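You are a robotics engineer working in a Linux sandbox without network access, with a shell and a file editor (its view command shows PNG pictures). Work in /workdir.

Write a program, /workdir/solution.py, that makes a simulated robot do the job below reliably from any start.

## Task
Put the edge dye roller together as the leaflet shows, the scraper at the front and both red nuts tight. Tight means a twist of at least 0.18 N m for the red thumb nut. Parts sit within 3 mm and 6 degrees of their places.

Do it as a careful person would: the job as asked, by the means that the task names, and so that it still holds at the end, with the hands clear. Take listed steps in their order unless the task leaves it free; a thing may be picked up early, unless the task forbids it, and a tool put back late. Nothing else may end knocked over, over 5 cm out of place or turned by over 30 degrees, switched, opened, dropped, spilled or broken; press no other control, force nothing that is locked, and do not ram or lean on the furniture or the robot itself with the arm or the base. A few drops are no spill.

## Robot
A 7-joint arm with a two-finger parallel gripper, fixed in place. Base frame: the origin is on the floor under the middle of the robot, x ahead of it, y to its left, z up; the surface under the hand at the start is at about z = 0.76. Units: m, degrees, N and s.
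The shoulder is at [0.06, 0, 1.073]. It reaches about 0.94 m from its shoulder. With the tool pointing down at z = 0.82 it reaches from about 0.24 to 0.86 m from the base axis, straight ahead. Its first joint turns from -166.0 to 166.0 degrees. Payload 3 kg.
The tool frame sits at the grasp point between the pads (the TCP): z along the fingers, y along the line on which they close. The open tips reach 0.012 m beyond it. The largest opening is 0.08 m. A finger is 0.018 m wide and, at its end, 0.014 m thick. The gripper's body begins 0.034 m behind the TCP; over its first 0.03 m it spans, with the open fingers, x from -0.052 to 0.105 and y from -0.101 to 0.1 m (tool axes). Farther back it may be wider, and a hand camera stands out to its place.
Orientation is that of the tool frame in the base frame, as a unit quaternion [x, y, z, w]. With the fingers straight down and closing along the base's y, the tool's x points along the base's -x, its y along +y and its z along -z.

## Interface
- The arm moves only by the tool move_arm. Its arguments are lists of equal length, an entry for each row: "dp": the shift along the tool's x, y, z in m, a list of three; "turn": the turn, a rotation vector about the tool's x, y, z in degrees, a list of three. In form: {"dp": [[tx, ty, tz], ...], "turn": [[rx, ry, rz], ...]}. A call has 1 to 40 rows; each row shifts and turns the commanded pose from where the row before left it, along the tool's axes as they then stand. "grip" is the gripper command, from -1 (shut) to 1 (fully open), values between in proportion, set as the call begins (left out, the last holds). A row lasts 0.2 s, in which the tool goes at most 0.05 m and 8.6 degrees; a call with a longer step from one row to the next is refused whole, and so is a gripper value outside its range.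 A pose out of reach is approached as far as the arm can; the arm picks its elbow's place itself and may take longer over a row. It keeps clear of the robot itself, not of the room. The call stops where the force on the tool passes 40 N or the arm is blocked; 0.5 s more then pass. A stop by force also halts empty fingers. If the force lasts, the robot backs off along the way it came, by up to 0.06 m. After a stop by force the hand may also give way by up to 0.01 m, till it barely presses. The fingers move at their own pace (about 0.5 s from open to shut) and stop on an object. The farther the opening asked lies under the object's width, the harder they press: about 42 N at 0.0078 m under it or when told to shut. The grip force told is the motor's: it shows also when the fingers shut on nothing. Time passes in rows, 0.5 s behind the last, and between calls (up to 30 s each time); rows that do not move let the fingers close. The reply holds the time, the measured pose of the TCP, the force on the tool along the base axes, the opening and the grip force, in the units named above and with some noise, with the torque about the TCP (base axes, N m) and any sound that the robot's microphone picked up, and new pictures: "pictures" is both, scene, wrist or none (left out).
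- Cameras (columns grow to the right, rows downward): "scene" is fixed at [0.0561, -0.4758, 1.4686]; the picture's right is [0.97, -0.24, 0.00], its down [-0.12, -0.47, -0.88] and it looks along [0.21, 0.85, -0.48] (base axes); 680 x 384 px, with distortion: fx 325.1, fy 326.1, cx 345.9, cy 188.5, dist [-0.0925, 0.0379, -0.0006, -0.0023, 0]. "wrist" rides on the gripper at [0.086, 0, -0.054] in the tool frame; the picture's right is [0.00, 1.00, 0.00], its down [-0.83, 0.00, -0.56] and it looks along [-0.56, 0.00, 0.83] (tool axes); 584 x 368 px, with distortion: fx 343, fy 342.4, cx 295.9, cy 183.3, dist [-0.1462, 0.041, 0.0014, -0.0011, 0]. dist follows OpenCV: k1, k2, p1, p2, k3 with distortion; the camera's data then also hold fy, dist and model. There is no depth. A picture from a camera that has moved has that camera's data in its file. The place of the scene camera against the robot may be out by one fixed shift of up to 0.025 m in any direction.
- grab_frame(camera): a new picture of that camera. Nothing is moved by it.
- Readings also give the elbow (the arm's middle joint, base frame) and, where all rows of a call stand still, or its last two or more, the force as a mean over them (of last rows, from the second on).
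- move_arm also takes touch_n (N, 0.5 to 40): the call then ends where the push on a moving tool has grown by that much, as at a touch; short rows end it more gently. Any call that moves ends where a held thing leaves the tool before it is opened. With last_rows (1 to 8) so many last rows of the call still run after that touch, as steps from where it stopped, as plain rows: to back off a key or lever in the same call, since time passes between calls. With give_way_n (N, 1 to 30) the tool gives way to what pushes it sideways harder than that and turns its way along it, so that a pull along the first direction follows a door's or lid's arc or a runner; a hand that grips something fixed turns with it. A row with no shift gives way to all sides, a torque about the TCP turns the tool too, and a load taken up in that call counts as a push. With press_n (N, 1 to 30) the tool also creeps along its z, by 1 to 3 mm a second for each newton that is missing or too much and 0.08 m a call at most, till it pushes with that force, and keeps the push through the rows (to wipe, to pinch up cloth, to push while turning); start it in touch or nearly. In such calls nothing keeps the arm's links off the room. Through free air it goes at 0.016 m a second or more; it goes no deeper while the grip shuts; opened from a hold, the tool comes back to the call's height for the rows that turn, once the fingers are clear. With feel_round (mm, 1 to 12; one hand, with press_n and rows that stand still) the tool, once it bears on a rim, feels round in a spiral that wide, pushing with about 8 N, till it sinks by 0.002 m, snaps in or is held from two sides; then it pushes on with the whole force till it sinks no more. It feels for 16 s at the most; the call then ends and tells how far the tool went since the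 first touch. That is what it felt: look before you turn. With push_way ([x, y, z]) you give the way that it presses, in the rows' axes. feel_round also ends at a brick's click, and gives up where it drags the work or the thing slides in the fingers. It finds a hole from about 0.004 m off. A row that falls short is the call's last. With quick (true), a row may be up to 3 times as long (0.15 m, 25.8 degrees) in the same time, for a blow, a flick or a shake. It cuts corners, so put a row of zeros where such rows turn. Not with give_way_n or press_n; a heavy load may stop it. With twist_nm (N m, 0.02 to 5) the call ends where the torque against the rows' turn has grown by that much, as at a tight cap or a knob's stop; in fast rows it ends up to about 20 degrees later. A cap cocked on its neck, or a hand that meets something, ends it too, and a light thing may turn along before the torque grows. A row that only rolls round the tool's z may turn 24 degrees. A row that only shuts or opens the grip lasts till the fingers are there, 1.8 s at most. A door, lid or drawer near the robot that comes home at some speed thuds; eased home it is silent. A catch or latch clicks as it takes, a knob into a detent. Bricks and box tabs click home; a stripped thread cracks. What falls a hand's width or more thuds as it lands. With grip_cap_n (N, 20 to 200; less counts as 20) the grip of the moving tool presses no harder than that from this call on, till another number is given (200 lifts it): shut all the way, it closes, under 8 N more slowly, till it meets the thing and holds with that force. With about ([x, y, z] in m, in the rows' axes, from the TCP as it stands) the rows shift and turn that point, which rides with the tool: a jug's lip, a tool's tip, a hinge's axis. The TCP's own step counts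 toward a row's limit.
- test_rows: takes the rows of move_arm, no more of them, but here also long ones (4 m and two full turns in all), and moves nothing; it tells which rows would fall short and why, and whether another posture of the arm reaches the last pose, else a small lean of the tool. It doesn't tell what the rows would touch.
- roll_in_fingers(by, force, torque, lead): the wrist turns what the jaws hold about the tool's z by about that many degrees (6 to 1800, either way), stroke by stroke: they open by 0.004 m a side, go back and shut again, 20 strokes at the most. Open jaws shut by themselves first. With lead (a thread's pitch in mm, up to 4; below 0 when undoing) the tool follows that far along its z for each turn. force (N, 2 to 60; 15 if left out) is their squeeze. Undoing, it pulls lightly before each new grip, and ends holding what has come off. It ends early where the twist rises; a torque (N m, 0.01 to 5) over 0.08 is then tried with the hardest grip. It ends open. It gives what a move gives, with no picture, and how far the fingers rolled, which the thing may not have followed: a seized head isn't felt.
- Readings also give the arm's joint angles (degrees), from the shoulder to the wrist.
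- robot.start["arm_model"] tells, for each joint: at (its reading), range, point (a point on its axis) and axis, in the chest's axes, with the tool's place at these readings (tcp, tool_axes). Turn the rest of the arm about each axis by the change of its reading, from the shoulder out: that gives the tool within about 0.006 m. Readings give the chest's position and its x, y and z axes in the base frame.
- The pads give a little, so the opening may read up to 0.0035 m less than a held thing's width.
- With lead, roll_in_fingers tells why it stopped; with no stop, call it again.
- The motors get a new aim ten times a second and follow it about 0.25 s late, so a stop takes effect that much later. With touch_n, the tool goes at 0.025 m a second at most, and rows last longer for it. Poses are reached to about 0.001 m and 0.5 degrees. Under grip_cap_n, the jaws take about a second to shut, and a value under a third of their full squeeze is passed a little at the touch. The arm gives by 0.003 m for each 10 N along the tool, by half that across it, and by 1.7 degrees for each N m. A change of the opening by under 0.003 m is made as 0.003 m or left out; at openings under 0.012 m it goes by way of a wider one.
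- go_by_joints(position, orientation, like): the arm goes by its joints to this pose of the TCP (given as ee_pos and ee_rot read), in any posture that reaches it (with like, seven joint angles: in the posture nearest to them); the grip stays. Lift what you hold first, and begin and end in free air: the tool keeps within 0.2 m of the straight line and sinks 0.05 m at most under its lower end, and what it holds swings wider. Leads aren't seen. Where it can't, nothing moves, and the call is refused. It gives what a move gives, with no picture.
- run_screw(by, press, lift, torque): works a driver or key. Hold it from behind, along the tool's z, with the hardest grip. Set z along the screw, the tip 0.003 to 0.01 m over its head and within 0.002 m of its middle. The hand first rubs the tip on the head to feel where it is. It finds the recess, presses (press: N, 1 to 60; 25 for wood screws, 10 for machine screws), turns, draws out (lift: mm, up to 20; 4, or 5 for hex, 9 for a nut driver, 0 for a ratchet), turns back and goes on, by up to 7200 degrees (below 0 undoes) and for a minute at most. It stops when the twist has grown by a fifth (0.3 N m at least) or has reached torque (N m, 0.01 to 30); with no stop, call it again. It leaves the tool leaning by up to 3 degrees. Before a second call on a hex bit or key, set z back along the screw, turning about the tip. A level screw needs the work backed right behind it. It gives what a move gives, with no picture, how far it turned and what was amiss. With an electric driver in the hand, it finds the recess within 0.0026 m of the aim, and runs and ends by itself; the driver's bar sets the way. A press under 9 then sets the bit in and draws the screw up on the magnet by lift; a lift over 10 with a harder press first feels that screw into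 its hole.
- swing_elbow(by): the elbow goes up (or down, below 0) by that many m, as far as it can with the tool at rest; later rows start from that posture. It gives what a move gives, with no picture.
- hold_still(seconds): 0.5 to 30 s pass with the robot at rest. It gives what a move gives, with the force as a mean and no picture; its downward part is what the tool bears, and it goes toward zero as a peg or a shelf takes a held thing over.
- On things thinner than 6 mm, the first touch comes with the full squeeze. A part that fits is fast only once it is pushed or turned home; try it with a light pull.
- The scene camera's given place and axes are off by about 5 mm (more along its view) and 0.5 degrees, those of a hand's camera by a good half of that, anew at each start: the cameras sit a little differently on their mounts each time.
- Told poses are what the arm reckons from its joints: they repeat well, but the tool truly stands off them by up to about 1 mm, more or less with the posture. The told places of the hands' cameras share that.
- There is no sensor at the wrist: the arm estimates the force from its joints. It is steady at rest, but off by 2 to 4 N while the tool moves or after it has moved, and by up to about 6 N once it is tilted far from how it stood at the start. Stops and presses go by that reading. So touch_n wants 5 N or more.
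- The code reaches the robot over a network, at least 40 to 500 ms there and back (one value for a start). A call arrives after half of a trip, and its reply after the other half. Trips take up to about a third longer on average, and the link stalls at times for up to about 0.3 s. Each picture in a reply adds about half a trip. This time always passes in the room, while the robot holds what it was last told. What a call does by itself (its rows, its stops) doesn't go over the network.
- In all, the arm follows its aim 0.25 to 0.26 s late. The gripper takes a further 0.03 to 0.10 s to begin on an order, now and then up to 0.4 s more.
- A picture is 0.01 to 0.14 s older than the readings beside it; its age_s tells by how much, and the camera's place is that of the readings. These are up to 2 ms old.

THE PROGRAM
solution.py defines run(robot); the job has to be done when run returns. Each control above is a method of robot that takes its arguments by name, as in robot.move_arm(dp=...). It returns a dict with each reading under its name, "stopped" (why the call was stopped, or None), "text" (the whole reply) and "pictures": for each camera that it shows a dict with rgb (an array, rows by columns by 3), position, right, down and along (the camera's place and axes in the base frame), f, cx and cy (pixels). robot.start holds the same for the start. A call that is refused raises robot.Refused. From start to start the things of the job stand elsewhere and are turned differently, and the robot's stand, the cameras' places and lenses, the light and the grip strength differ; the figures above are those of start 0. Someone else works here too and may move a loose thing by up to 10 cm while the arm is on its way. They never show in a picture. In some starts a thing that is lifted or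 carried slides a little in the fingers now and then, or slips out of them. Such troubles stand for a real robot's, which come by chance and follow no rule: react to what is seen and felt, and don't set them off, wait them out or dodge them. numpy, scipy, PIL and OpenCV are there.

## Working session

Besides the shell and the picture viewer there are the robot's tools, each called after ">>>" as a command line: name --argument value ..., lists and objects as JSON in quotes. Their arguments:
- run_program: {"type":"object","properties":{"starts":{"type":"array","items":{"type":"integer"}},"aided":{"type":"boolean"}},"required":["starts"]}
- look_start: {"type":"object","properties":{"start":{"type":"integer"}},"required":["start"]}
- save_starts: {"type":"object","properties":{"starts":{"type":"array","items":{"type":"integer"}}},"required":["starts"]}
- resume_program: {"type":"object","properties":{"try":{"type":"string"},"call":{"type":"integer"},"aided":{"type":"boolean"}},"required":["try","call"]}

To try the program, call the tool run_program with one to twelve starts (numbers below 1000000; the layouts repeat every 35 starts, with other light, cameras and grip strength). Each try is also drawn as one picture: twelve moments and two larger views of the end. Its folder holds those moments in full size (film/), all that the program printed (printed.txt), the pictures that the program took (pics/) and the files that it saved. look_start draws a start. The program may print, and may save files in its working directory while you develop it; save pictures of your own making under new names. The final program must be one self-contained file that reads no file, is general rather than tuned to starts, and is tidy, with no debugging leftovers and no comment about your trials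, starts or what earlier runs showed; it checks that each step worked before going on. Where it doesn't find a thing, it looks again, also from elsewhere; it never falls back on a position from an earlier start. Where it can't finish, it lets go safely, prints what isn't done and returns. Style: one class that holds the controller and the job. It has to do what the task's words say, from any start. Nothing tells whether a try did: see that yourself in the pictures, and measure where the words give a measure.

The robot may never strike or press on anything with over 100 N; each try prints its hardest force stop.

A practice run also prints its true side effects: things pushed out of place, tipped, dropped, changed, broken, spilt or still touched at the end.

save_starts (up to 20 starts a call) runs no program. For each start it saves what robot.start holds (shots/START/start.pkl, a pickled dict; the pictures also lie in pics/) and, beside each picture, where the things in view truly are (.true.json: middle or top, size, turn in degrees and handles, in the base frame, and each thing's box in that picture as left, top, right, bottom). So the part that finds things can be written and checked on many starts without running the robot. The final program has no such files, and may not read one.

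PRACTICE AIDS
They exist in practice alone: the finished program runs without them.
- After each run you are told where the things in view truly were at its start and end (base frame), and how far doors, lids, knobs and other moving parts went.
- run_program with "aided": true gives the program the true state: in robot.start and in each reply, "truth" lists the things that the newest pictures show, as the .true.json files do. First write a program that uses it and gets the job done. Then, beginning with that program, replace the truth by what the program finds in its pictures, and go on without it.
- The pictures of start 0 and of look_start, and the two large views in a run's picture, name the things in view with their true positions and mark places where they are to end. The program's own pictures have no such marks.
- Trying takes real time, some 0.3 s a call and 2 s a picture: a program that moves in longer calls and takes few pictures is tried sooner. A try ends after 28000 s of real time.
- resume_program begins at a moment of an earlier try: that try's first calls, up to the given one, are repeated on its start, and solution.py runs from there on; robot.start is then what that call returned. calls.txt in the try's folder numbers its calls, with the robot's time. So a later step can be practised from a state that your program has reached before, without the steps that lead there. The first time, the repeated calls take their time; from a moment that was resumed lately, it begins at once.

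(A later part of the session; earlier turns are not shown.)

View /workdir/view/scene0.png

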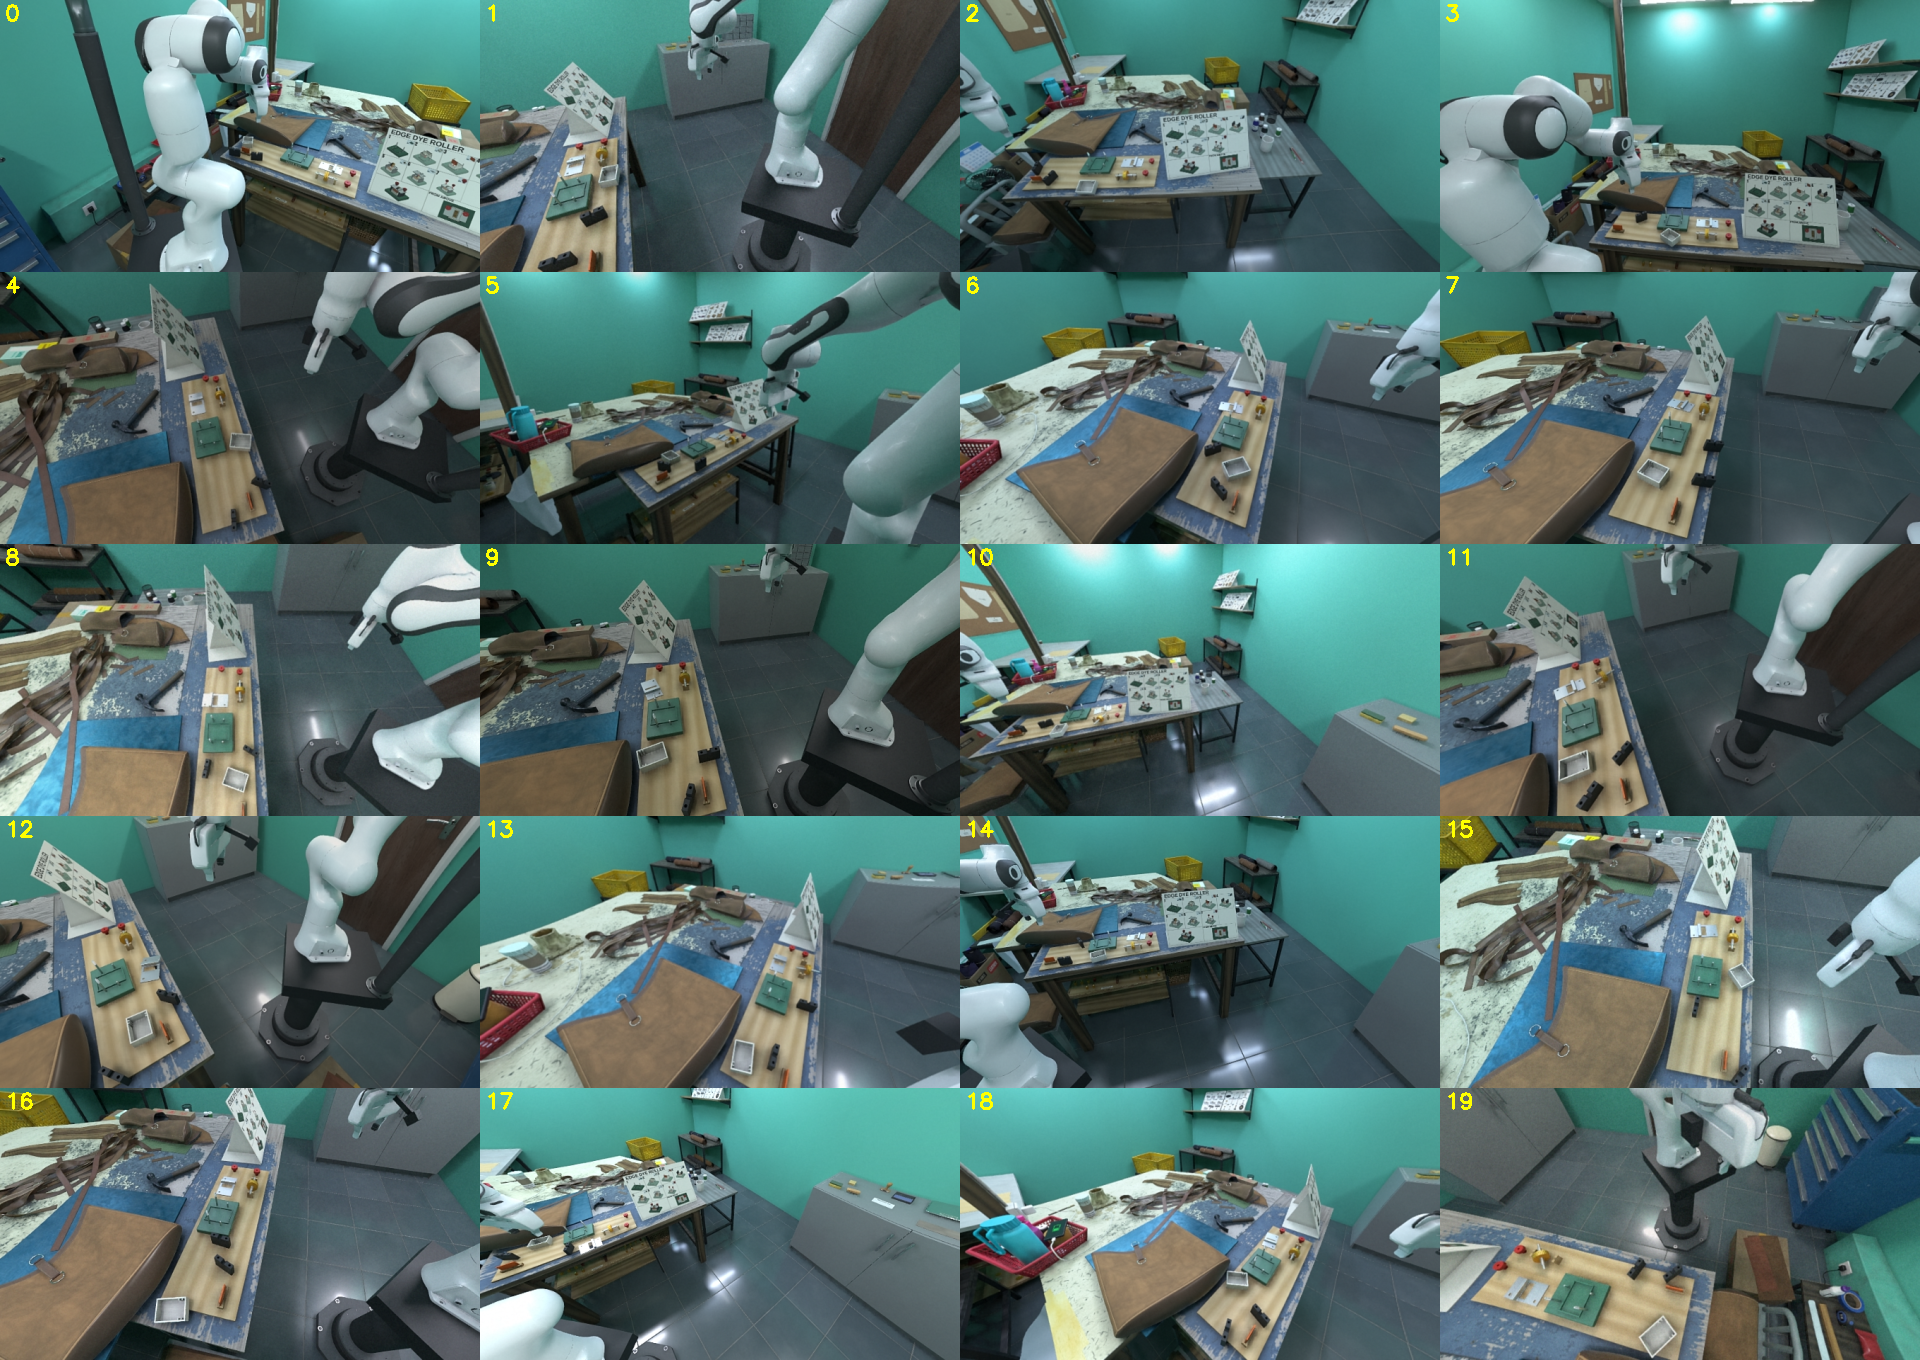

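View /workdir/view/wrist0.png

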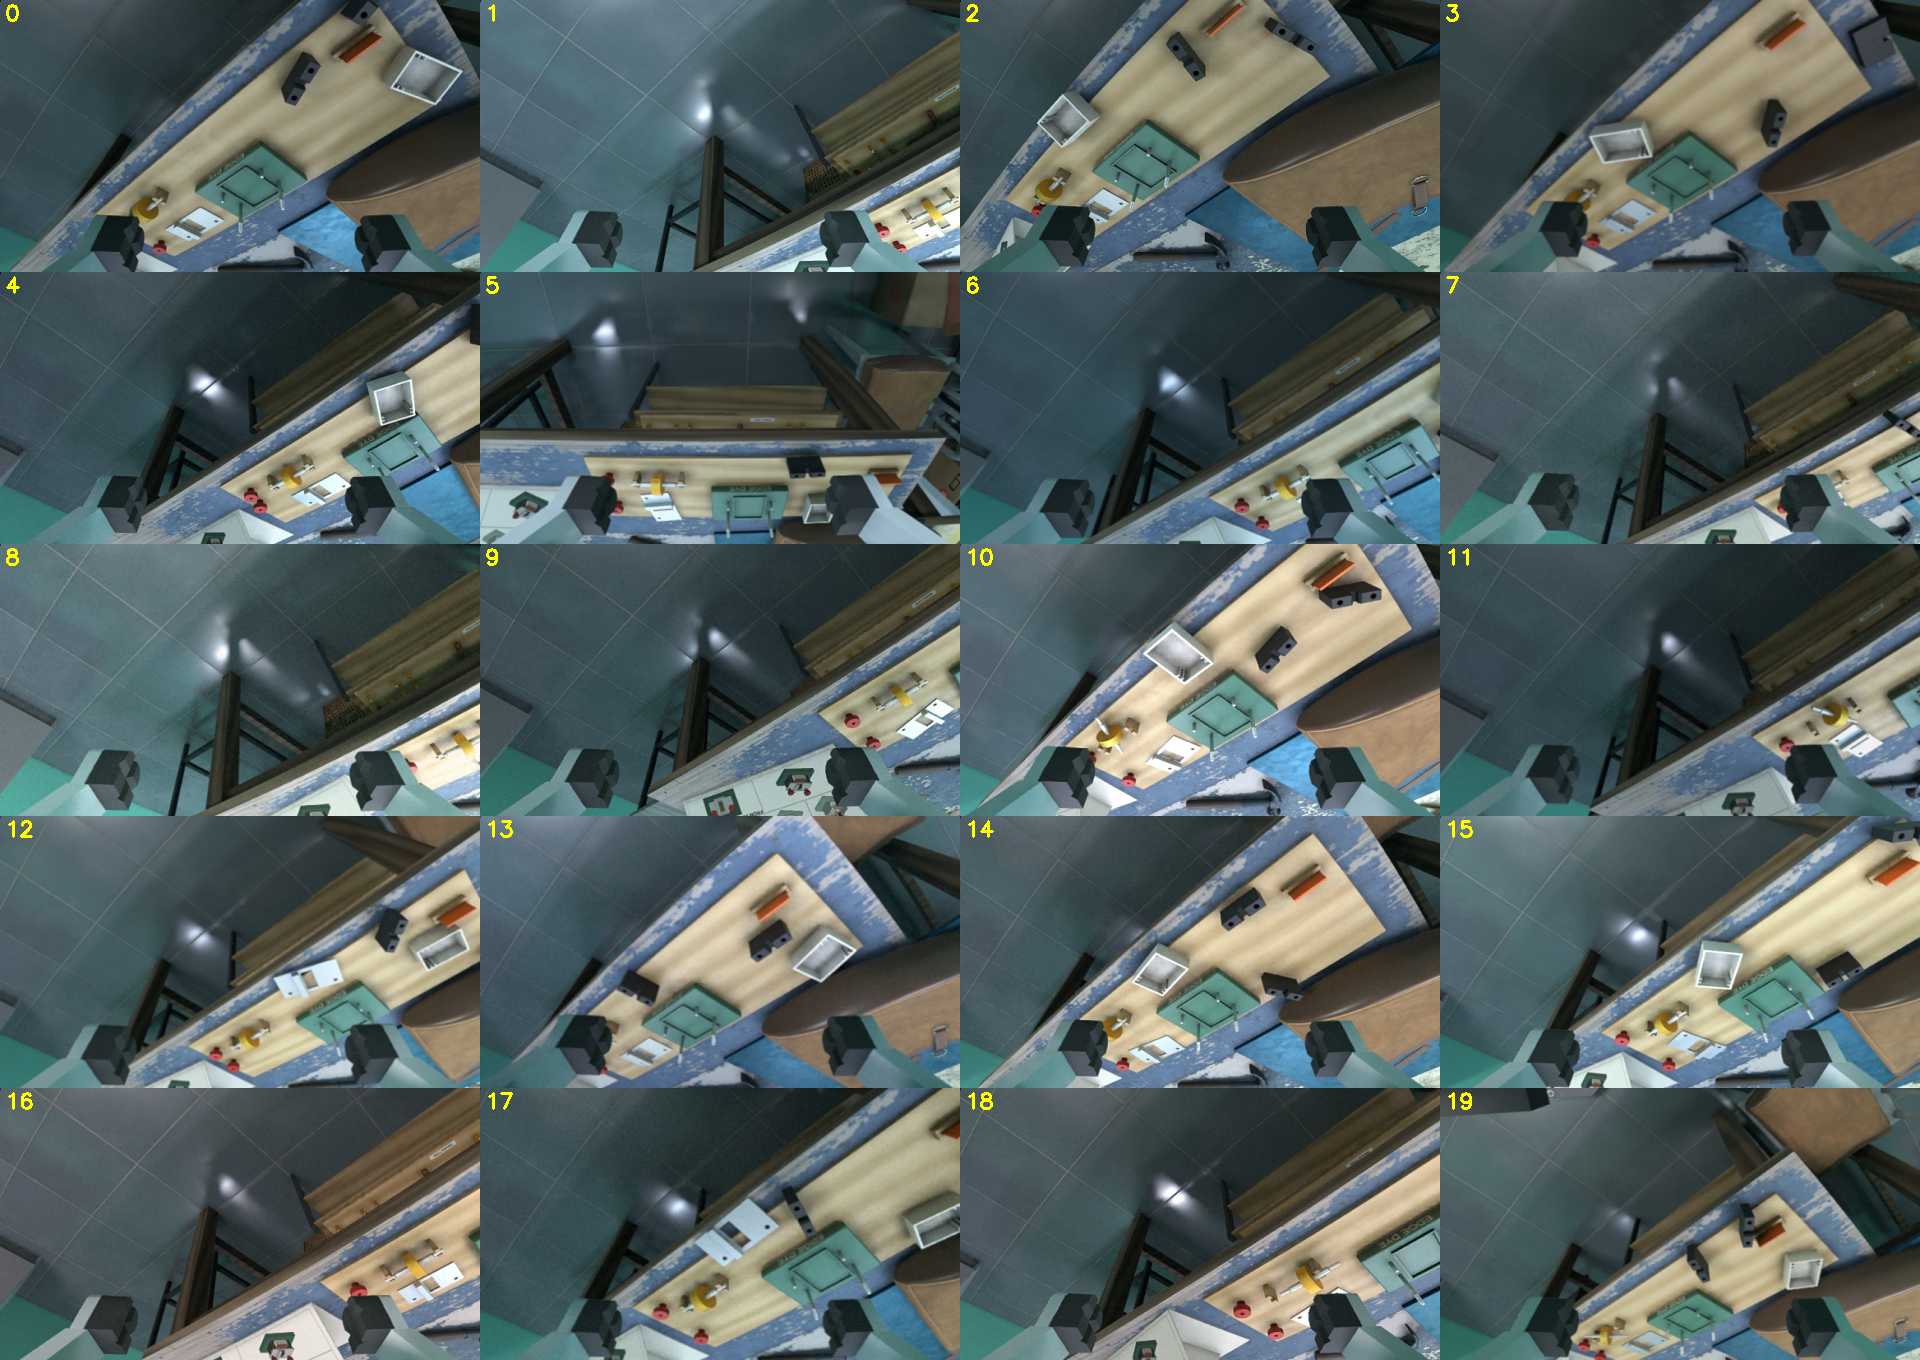

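```bash
cd /workdir && cat > tools/lay.py <<'E'
import pickle, json, numpy as np
for s in range(40):
    th={}
    for c in ('scene','wrist'):
        for t in json.load(open(f'shots/{s}/pics/000_{c}.true.json'))['things']:
            th[(t['name'],tuple(t['centre']))]=t
    T=list(th.values())
    ro=[t for t in T if t['name']=='brass roller']
    base=[t for t in T if t['name']=='dye roller base']
    b=[t for t in T if t['name']=='dye roller board']
    c,sn=np.cos(np.radians(-45)),np.sin(np.radians(-45))
    R=np.array([[c,-sn],[sn,c]])
    o=np.array(ro[0]['centre'][:2])
    print(s,'roller',o,ro[0]['yaw'],end=' | ')
    for t in sorted(T,key=lambda t:t['name']):
        if t['name']=='brass roller': continue
        p=R.T@(np.array(t['centre'][:2])-o)
        print(t['name'].split()[-1][:3],'%d,%d,%d'%(round(p[0]*1000),round(p[1]*1000),t['yaw']+45),end='; ')
    print()
E
python3 tools/lay.py
```

```text
0 roller [0.631 0.221] -45.0 | blo -471,-48,-76; blo -353,-22,113; bas -170,85,0; boa -170,54,0; tan -469,86,26; pla 0,105,0; scr -430,-6,0; nut 95,6,-76; nut 105,100,0; 
1 roller [0.737 0.256] -45.0 | blo -294,3,11; blo -401,70,0; tan -132,-33,85; pla -1,105,0; scr -431,-5,0; nut 99,0,0; nut 105,100,0; 
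2 roller [0.595 0.186] -45.0 | blo -474,64,17; blo -366,-4,169; bas -170,85,0; boa -170,55,0; tan -165,-57,87; pla 1,105,0; scr -429,-5,0; nut 90,18,2; nut 105,100,0; 
3 roller [0.666 0.115] -45.0 | blo -342,93,-48; blo -513,93,174; bas -170,85,0; boa -170,55,0; tan -166,-29,-124; pla 0,105,0; scr -430,-6,0; nut 100,0,0; nut 105,100,0; 
4 roller [0.737 0.256] -45.0 | blo -388,-59,149; blo -470,57,-101; tan -226,-30,159; pla 0,105,0; scr -430,-6,0; nut 100,0,0; nut 116,45,-22; 
5 roller [ 0.752 -0.29 ] -90.0 | blo -218,152,-132; blo -237,310,-21; tan -152,301,-45; pla 91,72,-125; scr -308,301,-45; nut 71,-71,-45; nut 145,-4,-45; 
6 roller [0.737 0.186] -45.0 | blo -414,49,-31; blo -286,117,-135; tan -327,21,221; pla -11,132,-83; scr -430,-6,0; nut 100,-1,0; nut 117,86,54; 
7 roller [0.772 0.221] -45.0 | blo -189,-66,18; blo -328,-59,13; tan -339,87,167; pla 28,108,-100; scr -430,-6,0; nut 100,0,0; nut 105,100,0; 
8 roller [0.666 0.256] -45.0 | blo -245,-37,-32; blo -299,120,81; tan -334,19,-20; pla -33,107,87; scr -431,-5,0; nut 100,1,0; nut 119,85,17; 
9 roller [0.666 0.185] -45.0 | blo -342,-34,2; blo -446,35,-113; tan -310,120,192; pla -8,133,197; scr -430,-4,0; nut 100,1,0; nut 105,100,0; 
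10 roller [0.62  0.281] -165.0 | blo -313,49,-77; blo -431,47,60; bas -170,100,0; boa -170,69,0; tan -215,-33,178; pla -15,128,10; scr -430,10,0; nut 100,15,0; nut 105,115,0; 
11 roller [0.686 0.286] -112.0 | blo -332,-9,214; blo -404,88,41; tan -313,120,0; pla 8,133,-79; scr -423,10,0; nut 107,15,0; nut 118,101,-114; 
12 roller [0.772 0.15 ] -45.0 | blo -339,-49,-49; blo -470,127,-52; tan -384,47,85; pla -181,-37,-20; scr -431,-5,0; nut 100,1,0; nut 111,63,32; 
13 roller [0.721 0.174] 57.0 | blo -387,54,90; blo -181,-13,5; bas -167,105,0; boa -167,74,0; tan -423,134,-76; pla 3,124,0; scr -427,14,0; nut 103,20,0; nut 119,85,-117; 
14 roller [0.737 0.186] -45.0 | blo -348,-35,88; blo -297,123,28; bas -170,85,0; boa -170,54,0; tan -182,-33,100; pla 18,122,-10; scr -430,-6,0; nut 89,13,28; nut 105,100,0; 
15 roller [0.701 0.079] -45.0 | blo -462,-47,-124; blo -288,101,-94; bas -170,86,0; boa -170,55,0; tan -155,-39,127; pla 32,117,102; scr -430,-4,0; nut 105,-18,65; nut 117,115,-111; 
16 roller [0.701 0.292] -45.0 | blo -346,14,-23; blo -269,47,173; tan -492,110,17; pla 1,105,0; scr -429,-5,0; nut 100,0,0; nut 105,100,0; 
17 roller [0.631 0.291] -45.0 | blo -449,77,54; blo -215,-37,-14; bas -170,86,0; boa -170,54,0; tan -347,121,-99; pla -122,-54,2; scr -431,-5,0; nut 89,-17,-102; nut 105,91,118; 
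18 roller [0.684 0.239] -45.0 | blo -445,49,109; blo -339,-3,164; bas -145,84,0; boa -145,54,0; tan -276,122,34; pla 35,120,191; scr -404,-6,0; nut 125,-1,0; nut 130,99,0; 
19 roller [0.677 0.251] 93.0 | blo -426,-50,140; blo -317,-39,-18; tan -431,111,-36; pla -12,101,0; scr -442,-9,0; nut 88,-4,0; nut 110,57,188; 
20 roller [0.701 0.221] -45.0 | blo -269,60,172; blo -319,-32,75; tan -378,76,-81; pla 1,105,0; scr -429,-5,0; nut 100,0,0; nut 114,47,-3; 
21 roller [0.737 0.256] -45.0 | blo -313,68,196; blo -363,62,157; bas -170,86,0; boa -170,54,0; tan -269,-49,77; pla 18,71,179; scr -431,-5,0; nut 99,0,0; nut 105,100,0; 
22 roller [0.677 0.149] 162.0 | blo -247,-17,106; blo -413,57,-82; bas -153,103,0; boa -153,73,0; tan -314,146,-94; pla 17,123,0; scr -414,13,0; nut 116,18,0; nut 121,118,0; 
23 roller [0.701 0.15 ] -45.0 | blo -459,127,-112; blo -104,-4,-114; tan -320,47,-89; pla -13,119,-44; scr -430,-4,0; nut 100,1,0; nut 120,74,-80; 
24 roller [0.701 0.221] -45.0 | blo -132,-21,223; blo -375,78,-6; tan -299,59,161; pla 6,98,9; scr -429,-5,0; nut 100,0,0; nut 105,100,0; 
25 roller [0.772 0.221] -45.0 | blo -435,52,201; blo -267,-35,1; tan -308,50,-56; pla 15,128,-89; scr -429,-5,0; nut 100,0,0; nut 105,100,0; 
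26 roller [0.701 0.221] -45.0 | blo -342,107,182; blo -457,41,-51; bas -170,85,0; boa -170,55,0; tan -336,12,-97; pla -167,-34,-1; scr -429,-5,0; nut 100,0,0; nut 117,83,-59; 
27 roller [0.666 0.185] -45.0 | blo -479,-41,-103; blo -125,-12,-115; tan -315,123,134; pla -1,137,25; scr -430,-4,0; nut 100,1,0; nut 105,100,0; 
28 roller [0.701 0.15 ] -45.0 | blo -459,76,-99; blo -317,14,95; tan -295,88,193; pla 1,105,0; scr -430,-4,0; nut 100,1,0; nut 105,100,0; 
29 roller [0.631 0.291] -45.0 | blo -219,-24,132; blo -447,45,-73; bas -170,86,0; boa -170,54,0; tan -313,-2,93; pla 38,96,93; scr -431,-5,0; nut 99,0,0; nut 105,100,0; 
30 roller [0.772 0.221] -45.0 | blo -275,-43,130; blo -350,-13,-66; boa -170,55,0; tan -361,112,20; pla -15,107,-12; scr -429,-5,0; nut 100,0,0; nut 105,100,0; 
31 roller [0.737 0.115] -45.0 | blo -464,157,-97; blo -96,-44,106; bas -170,85,0; boa -170,54,0; tan -311,24,171; pla 13,151,2; scr -430,-6,0; nut 100,-1,0; nut 105,100,0; 
32 roller [0.519 0.238] -53.0 | blo -362,74,164; blo -375,134,-91; tan -138,-28,91; pla 133,115,-90; scr -339,12,0; nut 191,17,0; nut 213,93,210; 
33 roller [0.701 0.15 ] -45.0 | blo -291,54,-110; blo -378,-18,8; bas -170,85,0; boa -170,55,0; tan -270,-44,-103; pla 31,100,72; scr -430,-4,0; nut 81,-1,-15; nut 105,100,0; 
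34 roller [0.689 0.297] 39.0 | blo -395,130,119; blo -209,-18,165; bas -158,90,0; boa -158,60,0; tan -322,40,182; pla 13,110,0; scr -417,0,0; nut 112,5,0; nut 128,63,-98; 
35 roller [0.631 0.221] -45.0 | blo -471,-48,-76; blo -353,-22,113; tan -469,86,26; pla 0,105,0; scr -430,-6,0; nut 95,6,-76; nut 105,100,0; 
36 roller [0.737 0.256] -45.0 | blo -294,3,11; blo -400,69,0; tan -131,-32,85; pla 0,105,0; scr -430,-6,0; nut 100,0,0; nut 105,100,0; 
37 roller [0.595 0.186] -45.0 | blo -474,64,17; blo -366,-4,169; bas -170,85,0; boa -170,55,0; tan -165,-57,87; pla 1,105,0; scr -429,-5,0; nut 90,18,2; nut 105,100,0; 
38 roller [0.666 0.115] -45.0 | blo -342,93,-48; blo -513,93,174; tan -166,-29,-124; pla 0,105,0; scr -430,-6,0; nut 100,0,0; nut 105,100,0; 
39 roller [0.737 0.256] -45.0 | blo -388,-59,149; blo -470,57,-101; tan -226,-30,159; pla -1,105,0; scr -431,-5,0; nut 99,0,0; nut 116,45,-22; 
```

```bash
cd /workdir && cat > solution.py <<'E'
import numpy as np, os, json
from scipy.spatial.transform import Rotation as Rot
def Rz(a): return Rot.from_euler('z',a,degrees=True).as_matrix()
DOWN=np.diag([-1.,1,-1])
CAM=np.array([0.086,0,-0.054])
class C:
    def __init__(s,robot):
        s.r=robot; s.last=robot.start
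    def pose(s):
        return np.array(s.last['ee_pos']),Rot.from_quat(s.last['ee_rot']).as_matrix()
    def go(s,p,R,step=0.04,**kw):
        p0,R0=s.pose()
        rv=Rot.from_matrix(R0.T@R).as_rotvec()
        n=int(max(1,np.ceil(np.linalg.norm(p-p0)/step),np.ceil(np.degrees(np.linalg.norm(rv))/8)))
        dp=[];tn=[]
        for i in range(n):
            Ri=R0@Rot.from_rotvec(rv*i/n).as_matrix()
            dp.append((Ri.T@(p-p0)/n).tolist());tn.append(np.degrees(rv/n).tolist())
        s.last=s.r.move_arm(dp=dp,turn=tn,**kw)
        p1,R1=s.pose()
        print('go',np.round(p,4),'err',np.round((p1-p)*1000,1),np.round(np.degrees(Rot.from_matrix(R.T@R1).as_rotvec()),2),s.last['stopped'])
        return s.last
    def look(s,target,d,yaw,pitch):
        # camera looks at target from distance d, heading yaw, pitch below horizon
        R=Rz(yaw)@Rot.from_euler('y',pitch-55.8,degrees=True).as_matrix()@DOWN
        along=R@np.array([-0.5625,0,0.8267])
        p=np.array(target)-d*along-R@CAM
        s.go(p,R)
        r=s.r.grab_frame(camera='wrist')
        return r
def run(robot):
    print(os.getcwd(),os.listdir('.'))
    c=C(robot)
    B=lambda x,y,z: np.array([0.549,0.38,0])+Rz(-45)@np.array([x,y,0])+[0,0,z]
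    r=c.look(B(0,0.03,0.78),0.40,45,70)
    print(c.last['text']); print(c.last.keys()); print(r.keys(), r['text'])
    c.look(B(0.2,0.03,0.78),0.40,30,60)
    c.look(B(0.45,0.0,0.9),0.45,30,40)
    c.look(B(0.55,0.0,0.9),0.45,35,30)
E
```

```text
(no output)
```

>>> run_program --starts '[0]' --aided true

```text
start 0: the program ran to its end; ended at 8 s after 8 calls; force stops 0; side effects: none; picture: runs/004_start0/film.png
truly, at the start (base frame, m): dye tank middle [0.36, 0.613, 0.784], turned -19.0 degrees; orange scraper middle [0.323, 0.521, 0.788], turned -45.0 degrees; bearing block middle [0.264, 0.52, 0.791], turned -121.0 degrees; bearing block middle [0.366, 0.455, 0.791], turned 68.0 degrees; brass roller middle [0.631, 0.221, 0.794], turned -45.0 degrees; fence plate middle [0.705, 0.295, 0.777], turned -45.0 degrees; red thumb nut middle [0.702, 0.158, 0.781], turned -121.0 degrees; red thumb nut middle [0.776, 0.217, 0.781], turned -45.0 degrees; dye roller board middle [0.549, 0.38, 0.778], turned -45.0 degrees; dye roller base middle [0.571, 0.401, 0.81], turned -45.0 degrees
truly, at the end (base frame, m): dye tank middle [0.36, 0.613, 0.784], turned -19.0 degrees; orange scraper middle [0.323, 0.521, 0.788], turned -45.0 degrees; bearing block middle [0.264, 0.52, 0.791], turned -121.0 degrees; bearing block middle [0.366, 0.455, 0.791], turned 68.0 degrees; brass roller middle [0.631, 0.221, 0.794], turned -45.0 degrees; fence plate middle [0.705, 0.295, 0.777], turned -45.0 degrees; red thumb nut middle [0.702, 0.158, 0.781], turned -121.0 degrees; red thumb nut middle [0.776, 0.217, 0.781], turned -45.0 degrees; dye roller leaflet middle [0.983, 0.008, 0.893], turned -50.0 degrees
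/workdir/runs/004_start0 ['.link', 'solution.py', 'printed.txt', 'pics']
go [0.5229 0.3539 1.0823] err [ 0.5 -0.8 -0.4] [-0.11 -0.07 -0.18] None
t: 1.9
ee_pos: [0.5234, 0.3531, 1.0819]
ee_rot: [-0.381, 0.916, -0.046, -0.114]
wrist_force: [0.6, -0.2, -0.2]
torque: [0.03, 0.16, -0.11]
gripper_width: 0.08
grip_force: 0.0
joint angles: [44.9, 14.5, -8.0, 95.7, 0.2, 83.9, -8.2]
elbow: [0.18, 0.104, 1.358]
joints allow a turn about the tool's z of: [130.0, -200.0]
chest position: [0.0, 0.0, 1.0729]
chest axes: [[1.0, -0.0001, 0.0], [0.0001, 1.0, 0.0], [0.0, 0.0, 1.0]]
dict_keys(['stopped', 'text', 't', 'ee_pos', 'ee_rot', 'wrist_force', 'torque', 'gripper_width', 'grip_force', 'joint angles', 'elbow', "joints allow a turn about the tool's z of", 'chest position', 'chest axes', 'truth', 'pictures'])
dict_keys(['stopped', 'text', 'taken', 'truth', 'pictures']) taken
go [0.6091 0.2006 1.0661] err [-0.9  0.4  0.6] [-0.07  0.05  0.09] None
go [ 0.6529 -0.0619  1.1605] err [-0.6 -0.7  1.8] [ 0.36  0.08 -0.37] None
go [ 0.7013 -0.1746  1.1136] err [-0.8  0.1 -0.6] [ 0.03 -0.14  0.39] None
```

```bash
cd /workdir && ls -la runs/004_start0 runs/004_start0/pics; cat runs/004_start0/calls.txt
```

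```text
runs/004_start0:
total 1092
drwxr-xr-x 4 agent agent    4096 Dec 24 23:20 .
drwxr-xr-x 4 agent agent    4096 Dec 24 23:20 ..
-rw-r--r-- 1 agent agent     144 Jan  1  1970 calls.txt
drwxr-xr-x 2 agent agent    4096 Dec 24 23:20 film
-rw-r--r-- 1 agent agent 1085691 Jan  1  1970 film.png
drwxr-xr-x 2 agent agent    4096 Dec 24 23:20 pics
-rw-r--r-- 1 agent agent    1093 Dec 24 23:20 printed.txt
-rw-r--r-- 1 agent agent    1746 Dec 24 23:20 solution.py

runs/004_start0/pics:
total 1924
drwxr-xr-x 2 agent agent   4096 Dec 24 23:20 .
drwxr-xr-x 4 agent agent   4096 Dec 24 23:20 ..
-rw-r--r-- 1 agent agent    279 Jan  1  1970 000_scene.json
-rw-r--r-- 1 agent agent 370637 Jan  1  1970 000_scene.png
-rw-r--r-- 1 agent agent    273 Jan  1  1970 000_wrist.json
-rw-r--r-- 1 agent agent 314161 Jan  1  1970 000_wrist.png
-rw-r--r-- 1 agent agent    275 Jan  1  1970 002_wrist.json
-rw-r--r-- 1 agent agent 294408 Jan  1  1970 002_wrist.png
-rw-r--r-- 1 agent agent    274 Jan  1  1970 004_wrist.json
-rw-r--r-- 1 agent agent 311812 Jan  1  1970 004_wrist.png
-rw-r--r-- 1 agent agent    276 Jan  1  1970 007_wrist.json
-rw-r--r-- 1 agent agent 326093 Jan  1  1970 007_wrist.png
-rw-r--r-- 1 agent agent    276 Jan  1  1970 009_wrist.json
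-rw-r--r-- 1 agent agent 307987 Jan  1  1970 009_wrist.png
1 1.9 s move_arm
2 2.0 s grab_frame
3 3.8 s move_arm
4 3.9 s grab_frame
5 6.2 s move_arm
6 6.4 s grab_frame
7 7.9 s move_arm
8 8.0 s grab_frame
```

View /workdir/runs/004_start0/film.png

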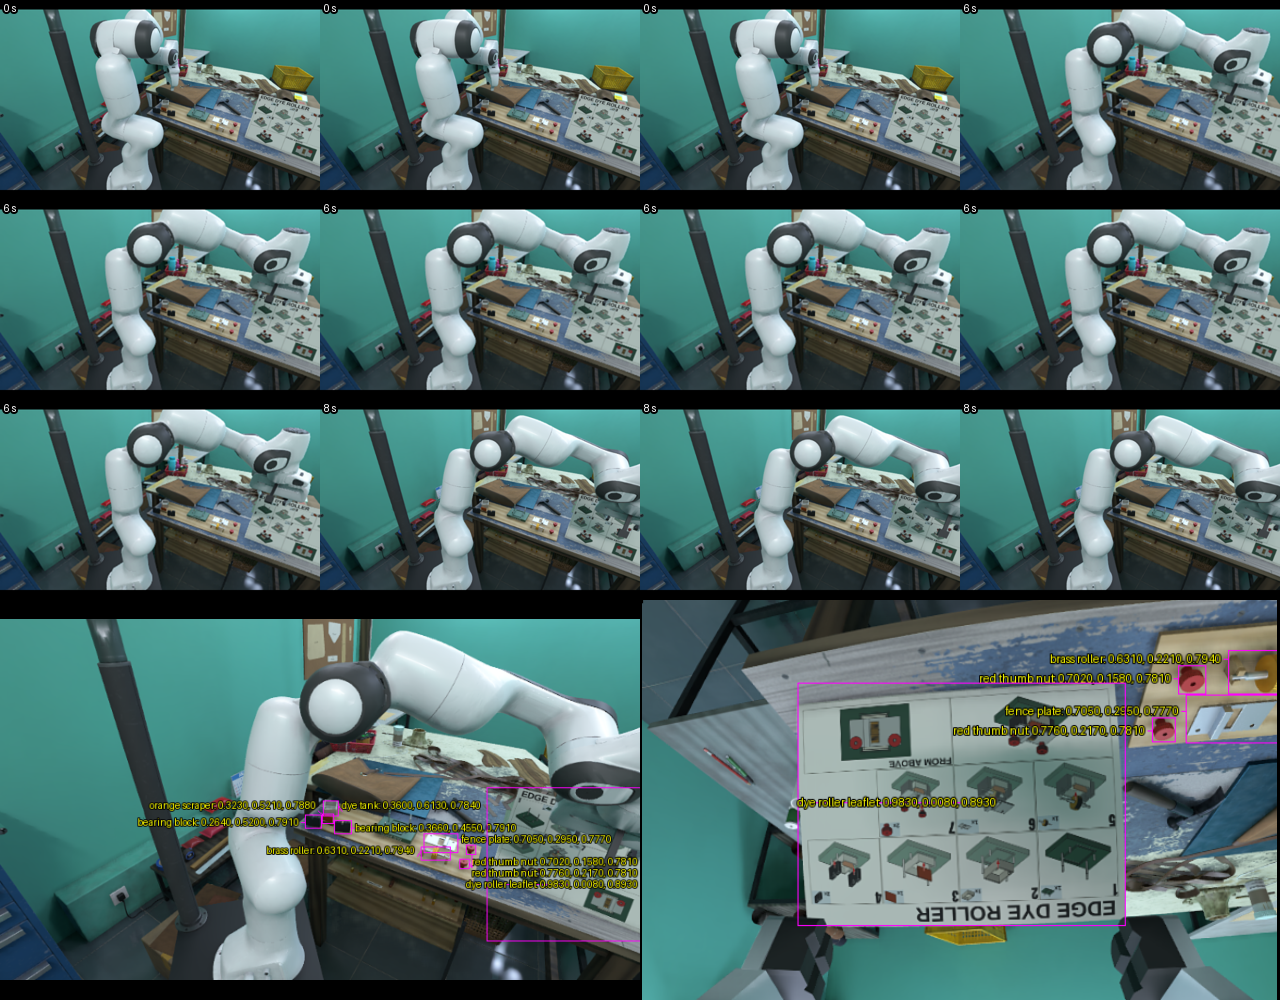

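```bash
cd /workdir && python3 - <<'E'
s=open('solution.py').read()
s=s[:s.index('def run(robot)')]+'''def run(robot):
    c=C(robot)
    B=lambda x,y,z: np.array([0.549,0.38,0])+Rz(-45)@np.array([x,y,0])+[0,0,z]
    c.look(B(0.2,0.03,0.78),0.40,30,60)
    r=c.look(B(0.55,0.0,0.9),0.45,35,30)
    print([t for t in r['truth'] if 'leaf' in t['name']])
    L=lambda u,v: np.array([0.983,0.008,0.893])+Rz(-50)@np.array([u,v*0.5,v*0.87])
    c.look(L(0,0),0.33,40,30)
    for u,v in ((-0.14,0.05),(-0.05,0.05),(0.05,0.05),(0.14,0.05),(0.1,-0.02),(0.0,-0.02),(-0.12,-0.02),(-0.1,-0.085),(0.1,-0.085)):
        c.look(L(u,v),0.17,40,32)
'''
open('solution.py','w').write(s)
E
```

```text
(no output)
```

>>> run_program --starts '[0]' --aided true

```text
start 0: the program ran to its end; ended at 26 s after 24 calls; force stops 0; side effects: none; picture: runs/005_start0/film.png
truly, at the start (base frame, m): dye tank middle [0.36, 0.613, 0.784], turned -19.0 degrees; orange scraper middle [0.323, 0.521, 0.788], turned -45.0 degrees; bearing block middle [0.264, 0.52, 0.791], turned -121.0 degrees; bearing block middle [0.366, 0.455, 0.791], turned 68.0 degrees; brass roller middle [0.631, 0.221, 0.794], turned -45.0 degrees; fence plate middle [0.705, 0.295, 0.777], turned -45.0 degrees; red thumb nut middle [0.702, 0.158, 0.781], turned -121.0 degrees; red thumb nut middle [0.776, 0.217, 0.781], turned -45.0 degrees; dye roller board middle [0.549, 0.38, 0.778], turned -45.0 degrees; dye roller base middle [0.571, 0.401, 0.81], turned -45.0 degrees
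truly, at the end (base frame, m): dye tank middle [0.36, 0.613, 0.784], turned -19.0 degrees; red thumb nut middle [0.702, 0.158, 0.781], turned -121.0 degrees; red thumb nut middle [0.776, 0.217, 0.781], turned -45.0 degrees; dye roller leaflet middle [0.983, 0.008, 0.893], turned -50.0 degrees
go [0.6091 0.2006 1.0661] err [-0.3  0.7  0.1] [-0.16 -0.09  0.09] None
go [ 0.7013 -0.1746  1.1136] err [-0.1 -0.3  0.7] [ 0.07  0.15 -0.1 ] None
[{'name': 'dye roller leaflet', 'centre': [0.983, 0.008, 0.893], 'size': [0.42, 0.193, 0.265], 'yaw': -50.0, 'tilt': 0, 'foot_top_z': [0.76, 1.025]}]
go [ 0.8413 -0.1109  1.0466] err [ 0.6  0.8 -0.7] [0.01 0.21 0.19] None
go [0.8787 0.1032 1.0118] err [ 0.2 -1.   1. ] [ 0.09 -0.49 -0.12] None
go [0.9365 0.0343 1.0118] err [-17.8  20.8   0.3] [-0.05 -0.05 -0.05] None
go [ 1.0008 -0.0423  1.0118] err [-81.7  95.4   0. ] [-0.05 -0.05 -0.05] None
go [ 1.0586 -0.1113  1.0118] err [-139.2  163.9    0.5] [ 0.11 -0.13  0.03] None
go [ 1.0061 -0.1031  0.9509] err [-86.3 152.7  59.7] [ 0.02 -0.14  0.09] None
go [ 0.9418 -0.0265  0.9509] err [-21.8  66.3  52.9] [0.19 0.04 0.05] None
go [0.8647 0.0654 0.9509] err [ 0.8  0.2 -0.3] [0.19 0.04 0.05] None
go [0.8527 0.0292 0.8943] err [ 0.8  0.4 -0.2] [-0.19 -0.34 -0.02] None
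go [ 0.9812 -0.124   0.8943] err [-62.1  72.1  -0.2] [-0.14  0.07 -0.25] None
```

```bash
cd /workdir && cat > tools/mont.py <<'E'
import sys,cv2,numpy as np,glob
# mont.py out cols scale rot files...
out,cols,sc,rot=sys.argv[1],int(sys.argv[2]),float(sys.argv[3]),int(sys.argv[4])
L=[]
for f in sys.argv[5:]:
    im=cv2.imread(f)
    if rot: im=im[::-1,::-1]
    im=cv2.resize(im,(int(584*sc),int(368*sc)),interpolation=cv2.INTER_CUBIC if sc>1 else cv2.INTER_AREA).copy()
    cv2.putText(im,f.split('/')[-1][:-4],(5,18),0,0.55,(0,255,255),1);L.append(im)
while len(L)%cols: L.append(L[0]*0)
cv2.imwrite(out,np.vstack([np.hstack(L[i:i+cols]) for i in range(0,len(L),cols)]))
E
ls runs/005_start0/pics/*wrist.png; python3 tools/mont.py view/a.png 3 1 1 $(ls runs/005_start0/pics/*wrist.png | tail -10 | head -9)
```

```text
runs/005_start0/pics/000_wrist.png
runs/005_start0/pics/002_wrist.png
runs/005_start0/pics/005_wrist.png
runs/005_start0/pics/007_wrist.png
runs/005_start0/pics/009_wrist.png
runs/005_start0/pics/012_wrist.png
runs/005_start0/pics/014_wrist.png
runs/005_start0/pics/016_wrist.png
runs/005_start0/pics/018_wrist.png
runs/005_start0/pics/021_wrist.png
runs/005_start0/pics/023_wrist.png
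runs/005_start0/pics/025_wrist.png
runs/005_start0/pics/028_wrist.png
```

View /workdir/view/a.png

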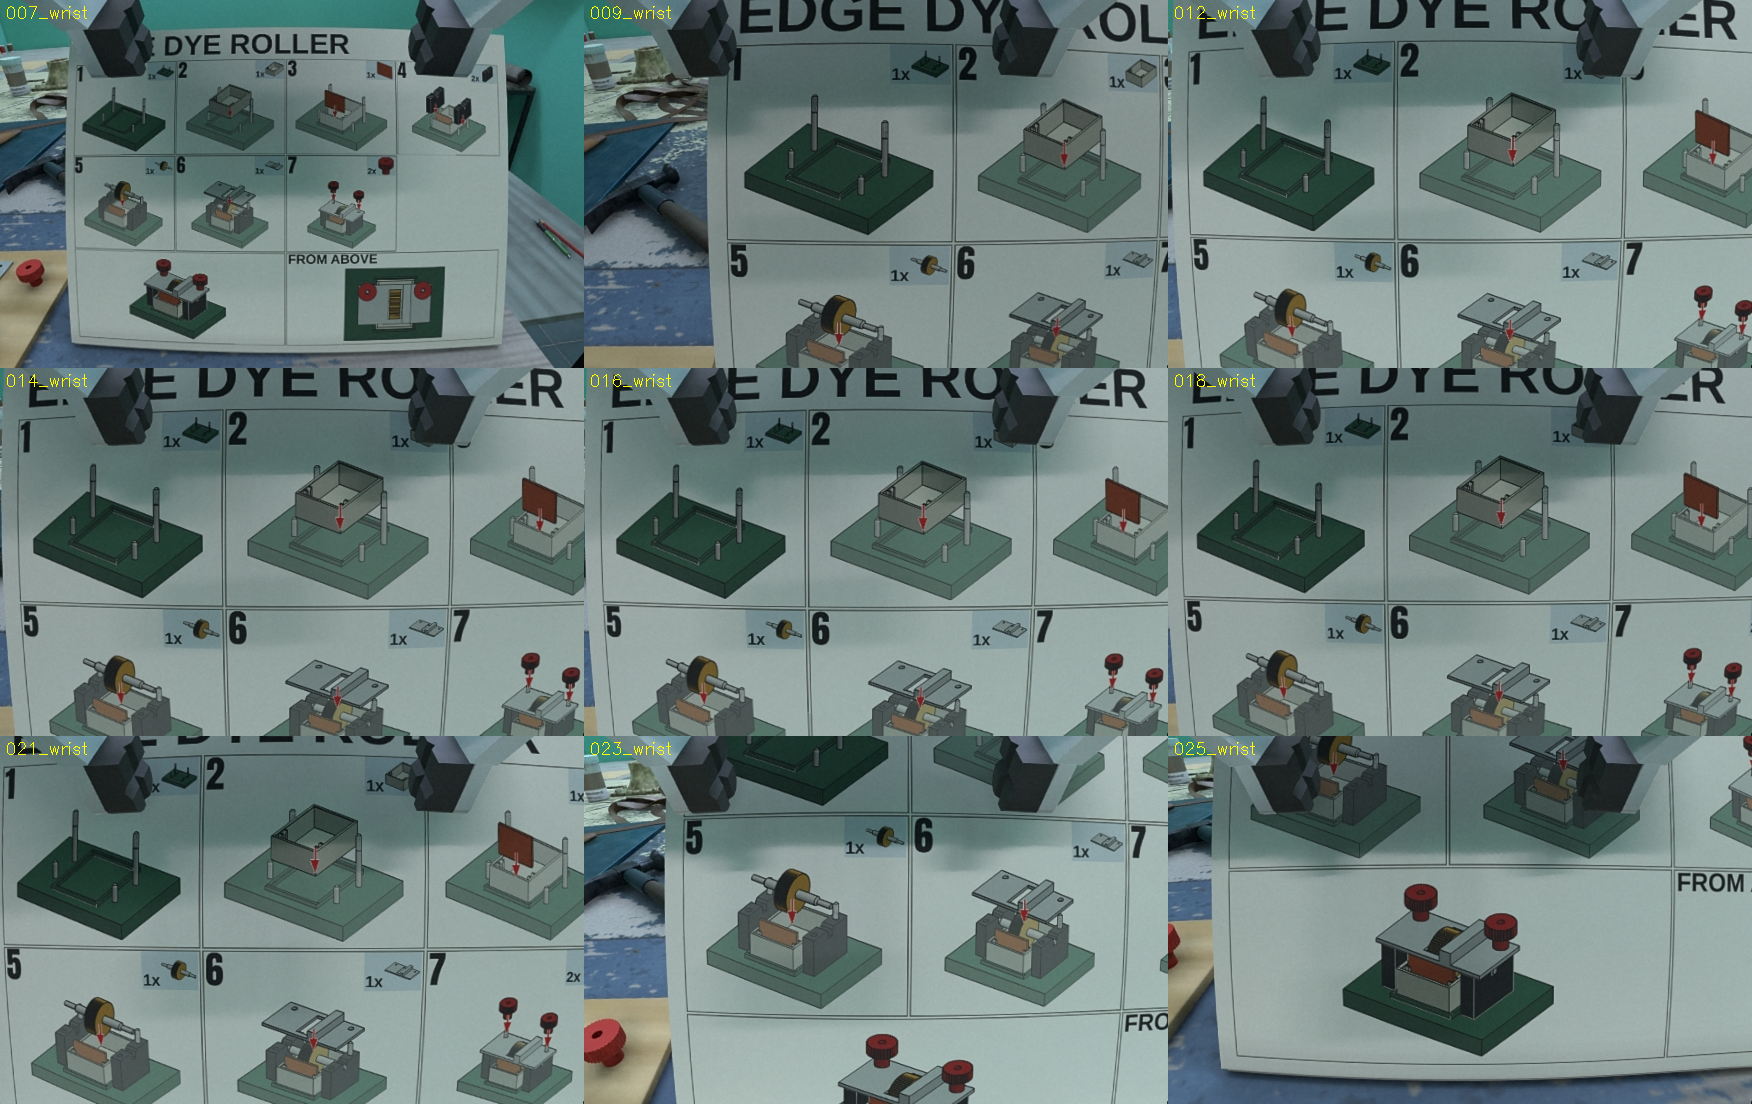

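```bash
cd /workdir && python3 - <<'E'
s=open('solution.py').read()
s=s[:s.index('def run(robot)')]+'''def run(robot):
    c=C(robot)
    B=lambda x,y,z: np.array([0.514,0.345,0])+Rz(-45)@np.array([x,y,0])+[0,0,z]
    c.look(B(0.2,0.03,0.78),0.40,30,60)
    r=c.look(B(0.55,0.0,0.9),0.45,35,30)
    lf=[t for t in r['truth'] if 'leaf' in t['name']][0]
    L=lambda u,v: np.array(lf['centre'])+Rz(lf['yaw'])@np.array([u,v*0.5,v*0.87])
    for u,v in ((0.07,0.05),(0.1,-0.085)):
        c.look(L(u,v),0.19,15,32)
    c.look(L(0,-0.08),0.33,30,40)
    c.look(B(0.2,0.03,0.78),0.40,30,60)
    T={}
    for t in robot.start['truth']: T.setdefault(t['name'],[]).append(t)
    print(json.dumps(T))
    for n in ('dye roller base','fence plate','brass roller','red thumb nut','dye tank','bearing block','orange scraper'):
        t=T[n][0]
        d=0.24 if 'base' in n else 0.19
        c.look(t['centre'],d,45,85)
        c.look(t['centre'],d,45,50)
        c.look(t['centre'],d,-10,55)
'''
open('solution.py','w').write(s)
E
```

```text
(no output)
```

>>> run_program --starts '[2]' --aided true

```text
start 2: the program ran to its end; ended at 76 s after 54 calls; force stops 0; side effects: none; picture: runs/006_start2/film.png
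truly, at the start (base frame, m): dye tank middle [0.438, 0.263, 0.783], turned 42.0 degrees; orange scraper middle [0.288, 0.486, 0.788], turned -45.0 degrees; bearing block middle [0.305, 0.566, 0.791], turned -28.0 degrees; bearing block middle [0.334, 0.442, 0.791], turned 124.0 degrees; brass roller middle [0.595, 0.186, 0.794], turned -45.0 degrees; fence plate middle [0.67, 0.26, 0.777], turned -45.0 degrees; red thumb nut middle [0.671, 0.135, 0.781], turned -43.0 degrees; red thumb nut middle [0.74, 0.182, 0.781], turned -45.0 degrees; dye roller base middle [0.535, 0.366, 0.81], turned -45.0 degrees; dye roller board middle [0.514, 0.345, 0.778], turned -45.0 degrees
truly, at the end (base frame, m): dye tank middle [0.438, 0.263, 0.783], turned 42.0 degrees; orange scraper middle [0.288, 0.486, 0.788], turned -45.0 degrees; bearing block middle [0.305, 0.566, 0.791], turned -28.0 degrees; bearing block middle [0.334, 0.442, 0.791], turned 124.0 degrees; brass roller middle [0.595, 0.186, 0.794], turned -45.0 degrees; fence plate middle [0.67, 0.26, 0.777], turned -45.0 degrees; red thumb nut middle [0.671, 0.135, 0.781], turned -43.0 degrees; red thumb nut middle [0.74, 0.182, 0.781], turned -45.0 degrees; dye roller board middle [0.514, 0.345, 0.778], turned -45.0 degrees; dye roller base middle [0.535, 0.366, 0.81], turned -45.0 degrees; suede shoulder bag middle [0.559, 0.79, 0.788]
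44], "yaw": 124.0, "tilt": 0, "foot_top_z": [0.769, 0.813]}], "brass roller": [{"name": "brass roller", "centre": [0.595, 0.186, 0.794], "size": [0.1, 0.044, 0.044], "yaw": -45.0, "tilt": 0, "foot_top_z": [0.772, 0.816]}], "fence plate": [{"name": "fence plate", "centre": [0.67, 0.26, 0.777], "size": [0.11, 0.06, 0.016], "yaw": -45.0, "tilt": 0, "foot_top_z": [0.769, 0.785]}], "red thumb nut": [{"name": "red thumb nut", "centre": [0.671, 0.135, 0.781], "size": [0.028, 0.028, 0.025], "yaw": -43.0, "tilt": 0, "foot_top_z": [0.769, 0.794]}, {"name": "red thumb nut", "centre": [0.74, 0.182, 0.781], "size": [0.028, 0.028, 0.025], "yaw": -45.0, "tilt": 0, "foot_top_z": [0.769, 0.794]}], "dye roller base": [{"name": "dye roller base", "centre": [0.535, 0.366, 0.81], "size": [0.15, 0.11, 0.082], "yaw": -45.0, "tilt": 0, "foot_top_z": [0.769, 0.851]}], "dye roller board": [{"name": "dye roller board", "centre": [0.514, 0.345, 0.778], "size": [0.62, 0.21, 0.037], "yaw": -45.0, "tilt": 0, "foot_top_z": [0.76, 0.797]}]}
go [0.5546 0.3856 0.96  ] err [-0.2 -0.1  0.3] [-0.    0.14  0.03] None
go [0.4902 0.3212 0.9487] err [0.4 0.4 0.2] [-0.33 -0.29  0.05] None
go [0.4848 0.3749 0.9537] err [-0.5 -0.2 -0.9] [0.18 0.21 0.21] None
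go [0.6927 0.2827 0.8772] err [0.9 1.2 1.5] [ 0.35 -0.14 -0.36] None
go [0.6479 0.2379 0.8774] err [0.1 0.2 0.1] [ 0.05 -0.01  0.03] None
go [0.648  0.2639 0.8798] err [-0.7 -0.3 -0.3] [0.17 0.1  0.21] None
go [0.6177 0.2087 0.8942] err [ 0.9 -0.1  0.3] [-0.14 -0.06 -0.11] None
go [0.5729 0.1639 0.8944] err [-0.4 -0.1 -0.3] [ 0.37 -0.24 -0.39] None
go [0.573  0.1899 0.8968] err [ 0.4  0.  -0.7] [0.09 0.45 0.55] None
go [0.6937 0.1577 0.8812] err [0.1 0.1 0.5] [ 0.35  0.03 -0.14] None
go [0.6489 0.1129 0.8814] err [0.7 0.5 0.2] [-0.02 -0.16 -0.22] None
go [0.649  0.1389 0.8838] err [ 0.5 -0.3  0.3] [ 0.05 -0.01  0.33] None
go [0.4607 0.2857 0.8832] err [-1.2 -0.4  0.8] [ 0.14 -0.08 -0.15] None
go [0.4159 0.2409 0.8834] err [ 0.7  0.4 -0.8] [-0.15 -0.1   0.15] None
go [0.416  0.2669 0.8858] err [0.5 0.5 0.1] [0.41 0.19 0.21] None
go [0.3277 0.5887 0.8912] err [-1.6 -1.5  1.6] [ 0.4  -0.5  -0.46] None
go [0.2829 0.5439 0.8914] err [-0.3  0.5  1. ] [-0.14 -0.1   0.4 ] None
go [0.283  0.5699 0.8938] err [-0.1  0.5 -1.2] [ 0.17  0.09 -0.02] None
go [0.3107 0.5087 0.8882] err [ 0.2 -0.6  0.5] [-0.07  0.12 -0.14] None
go [0.2659 0.4639 0.8884] err [-0.8  0.2 -0.7] [ 0.14 -0.22  0.13] None
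go [0.266  0.4899 0.8908] err [0.8 0.6 0. ] [0.4  0.08 0.21] None
```

```bash
cd /workdir && F=($(ls runs/006_start2/pics/*wrist.png)); python3 tools/mont.py view/a.png 2 1.5 1 ${F[3]} ${F[4]} ${F[7]} ${F[8]};  python3 tools/mont.py view/b.png 3 1.1 1 ${F[@]:10:9}; python3 tools/mont.py view/c.png 3 1.1 1 ${F[@]:19:9}
```

```text
(no output)
```

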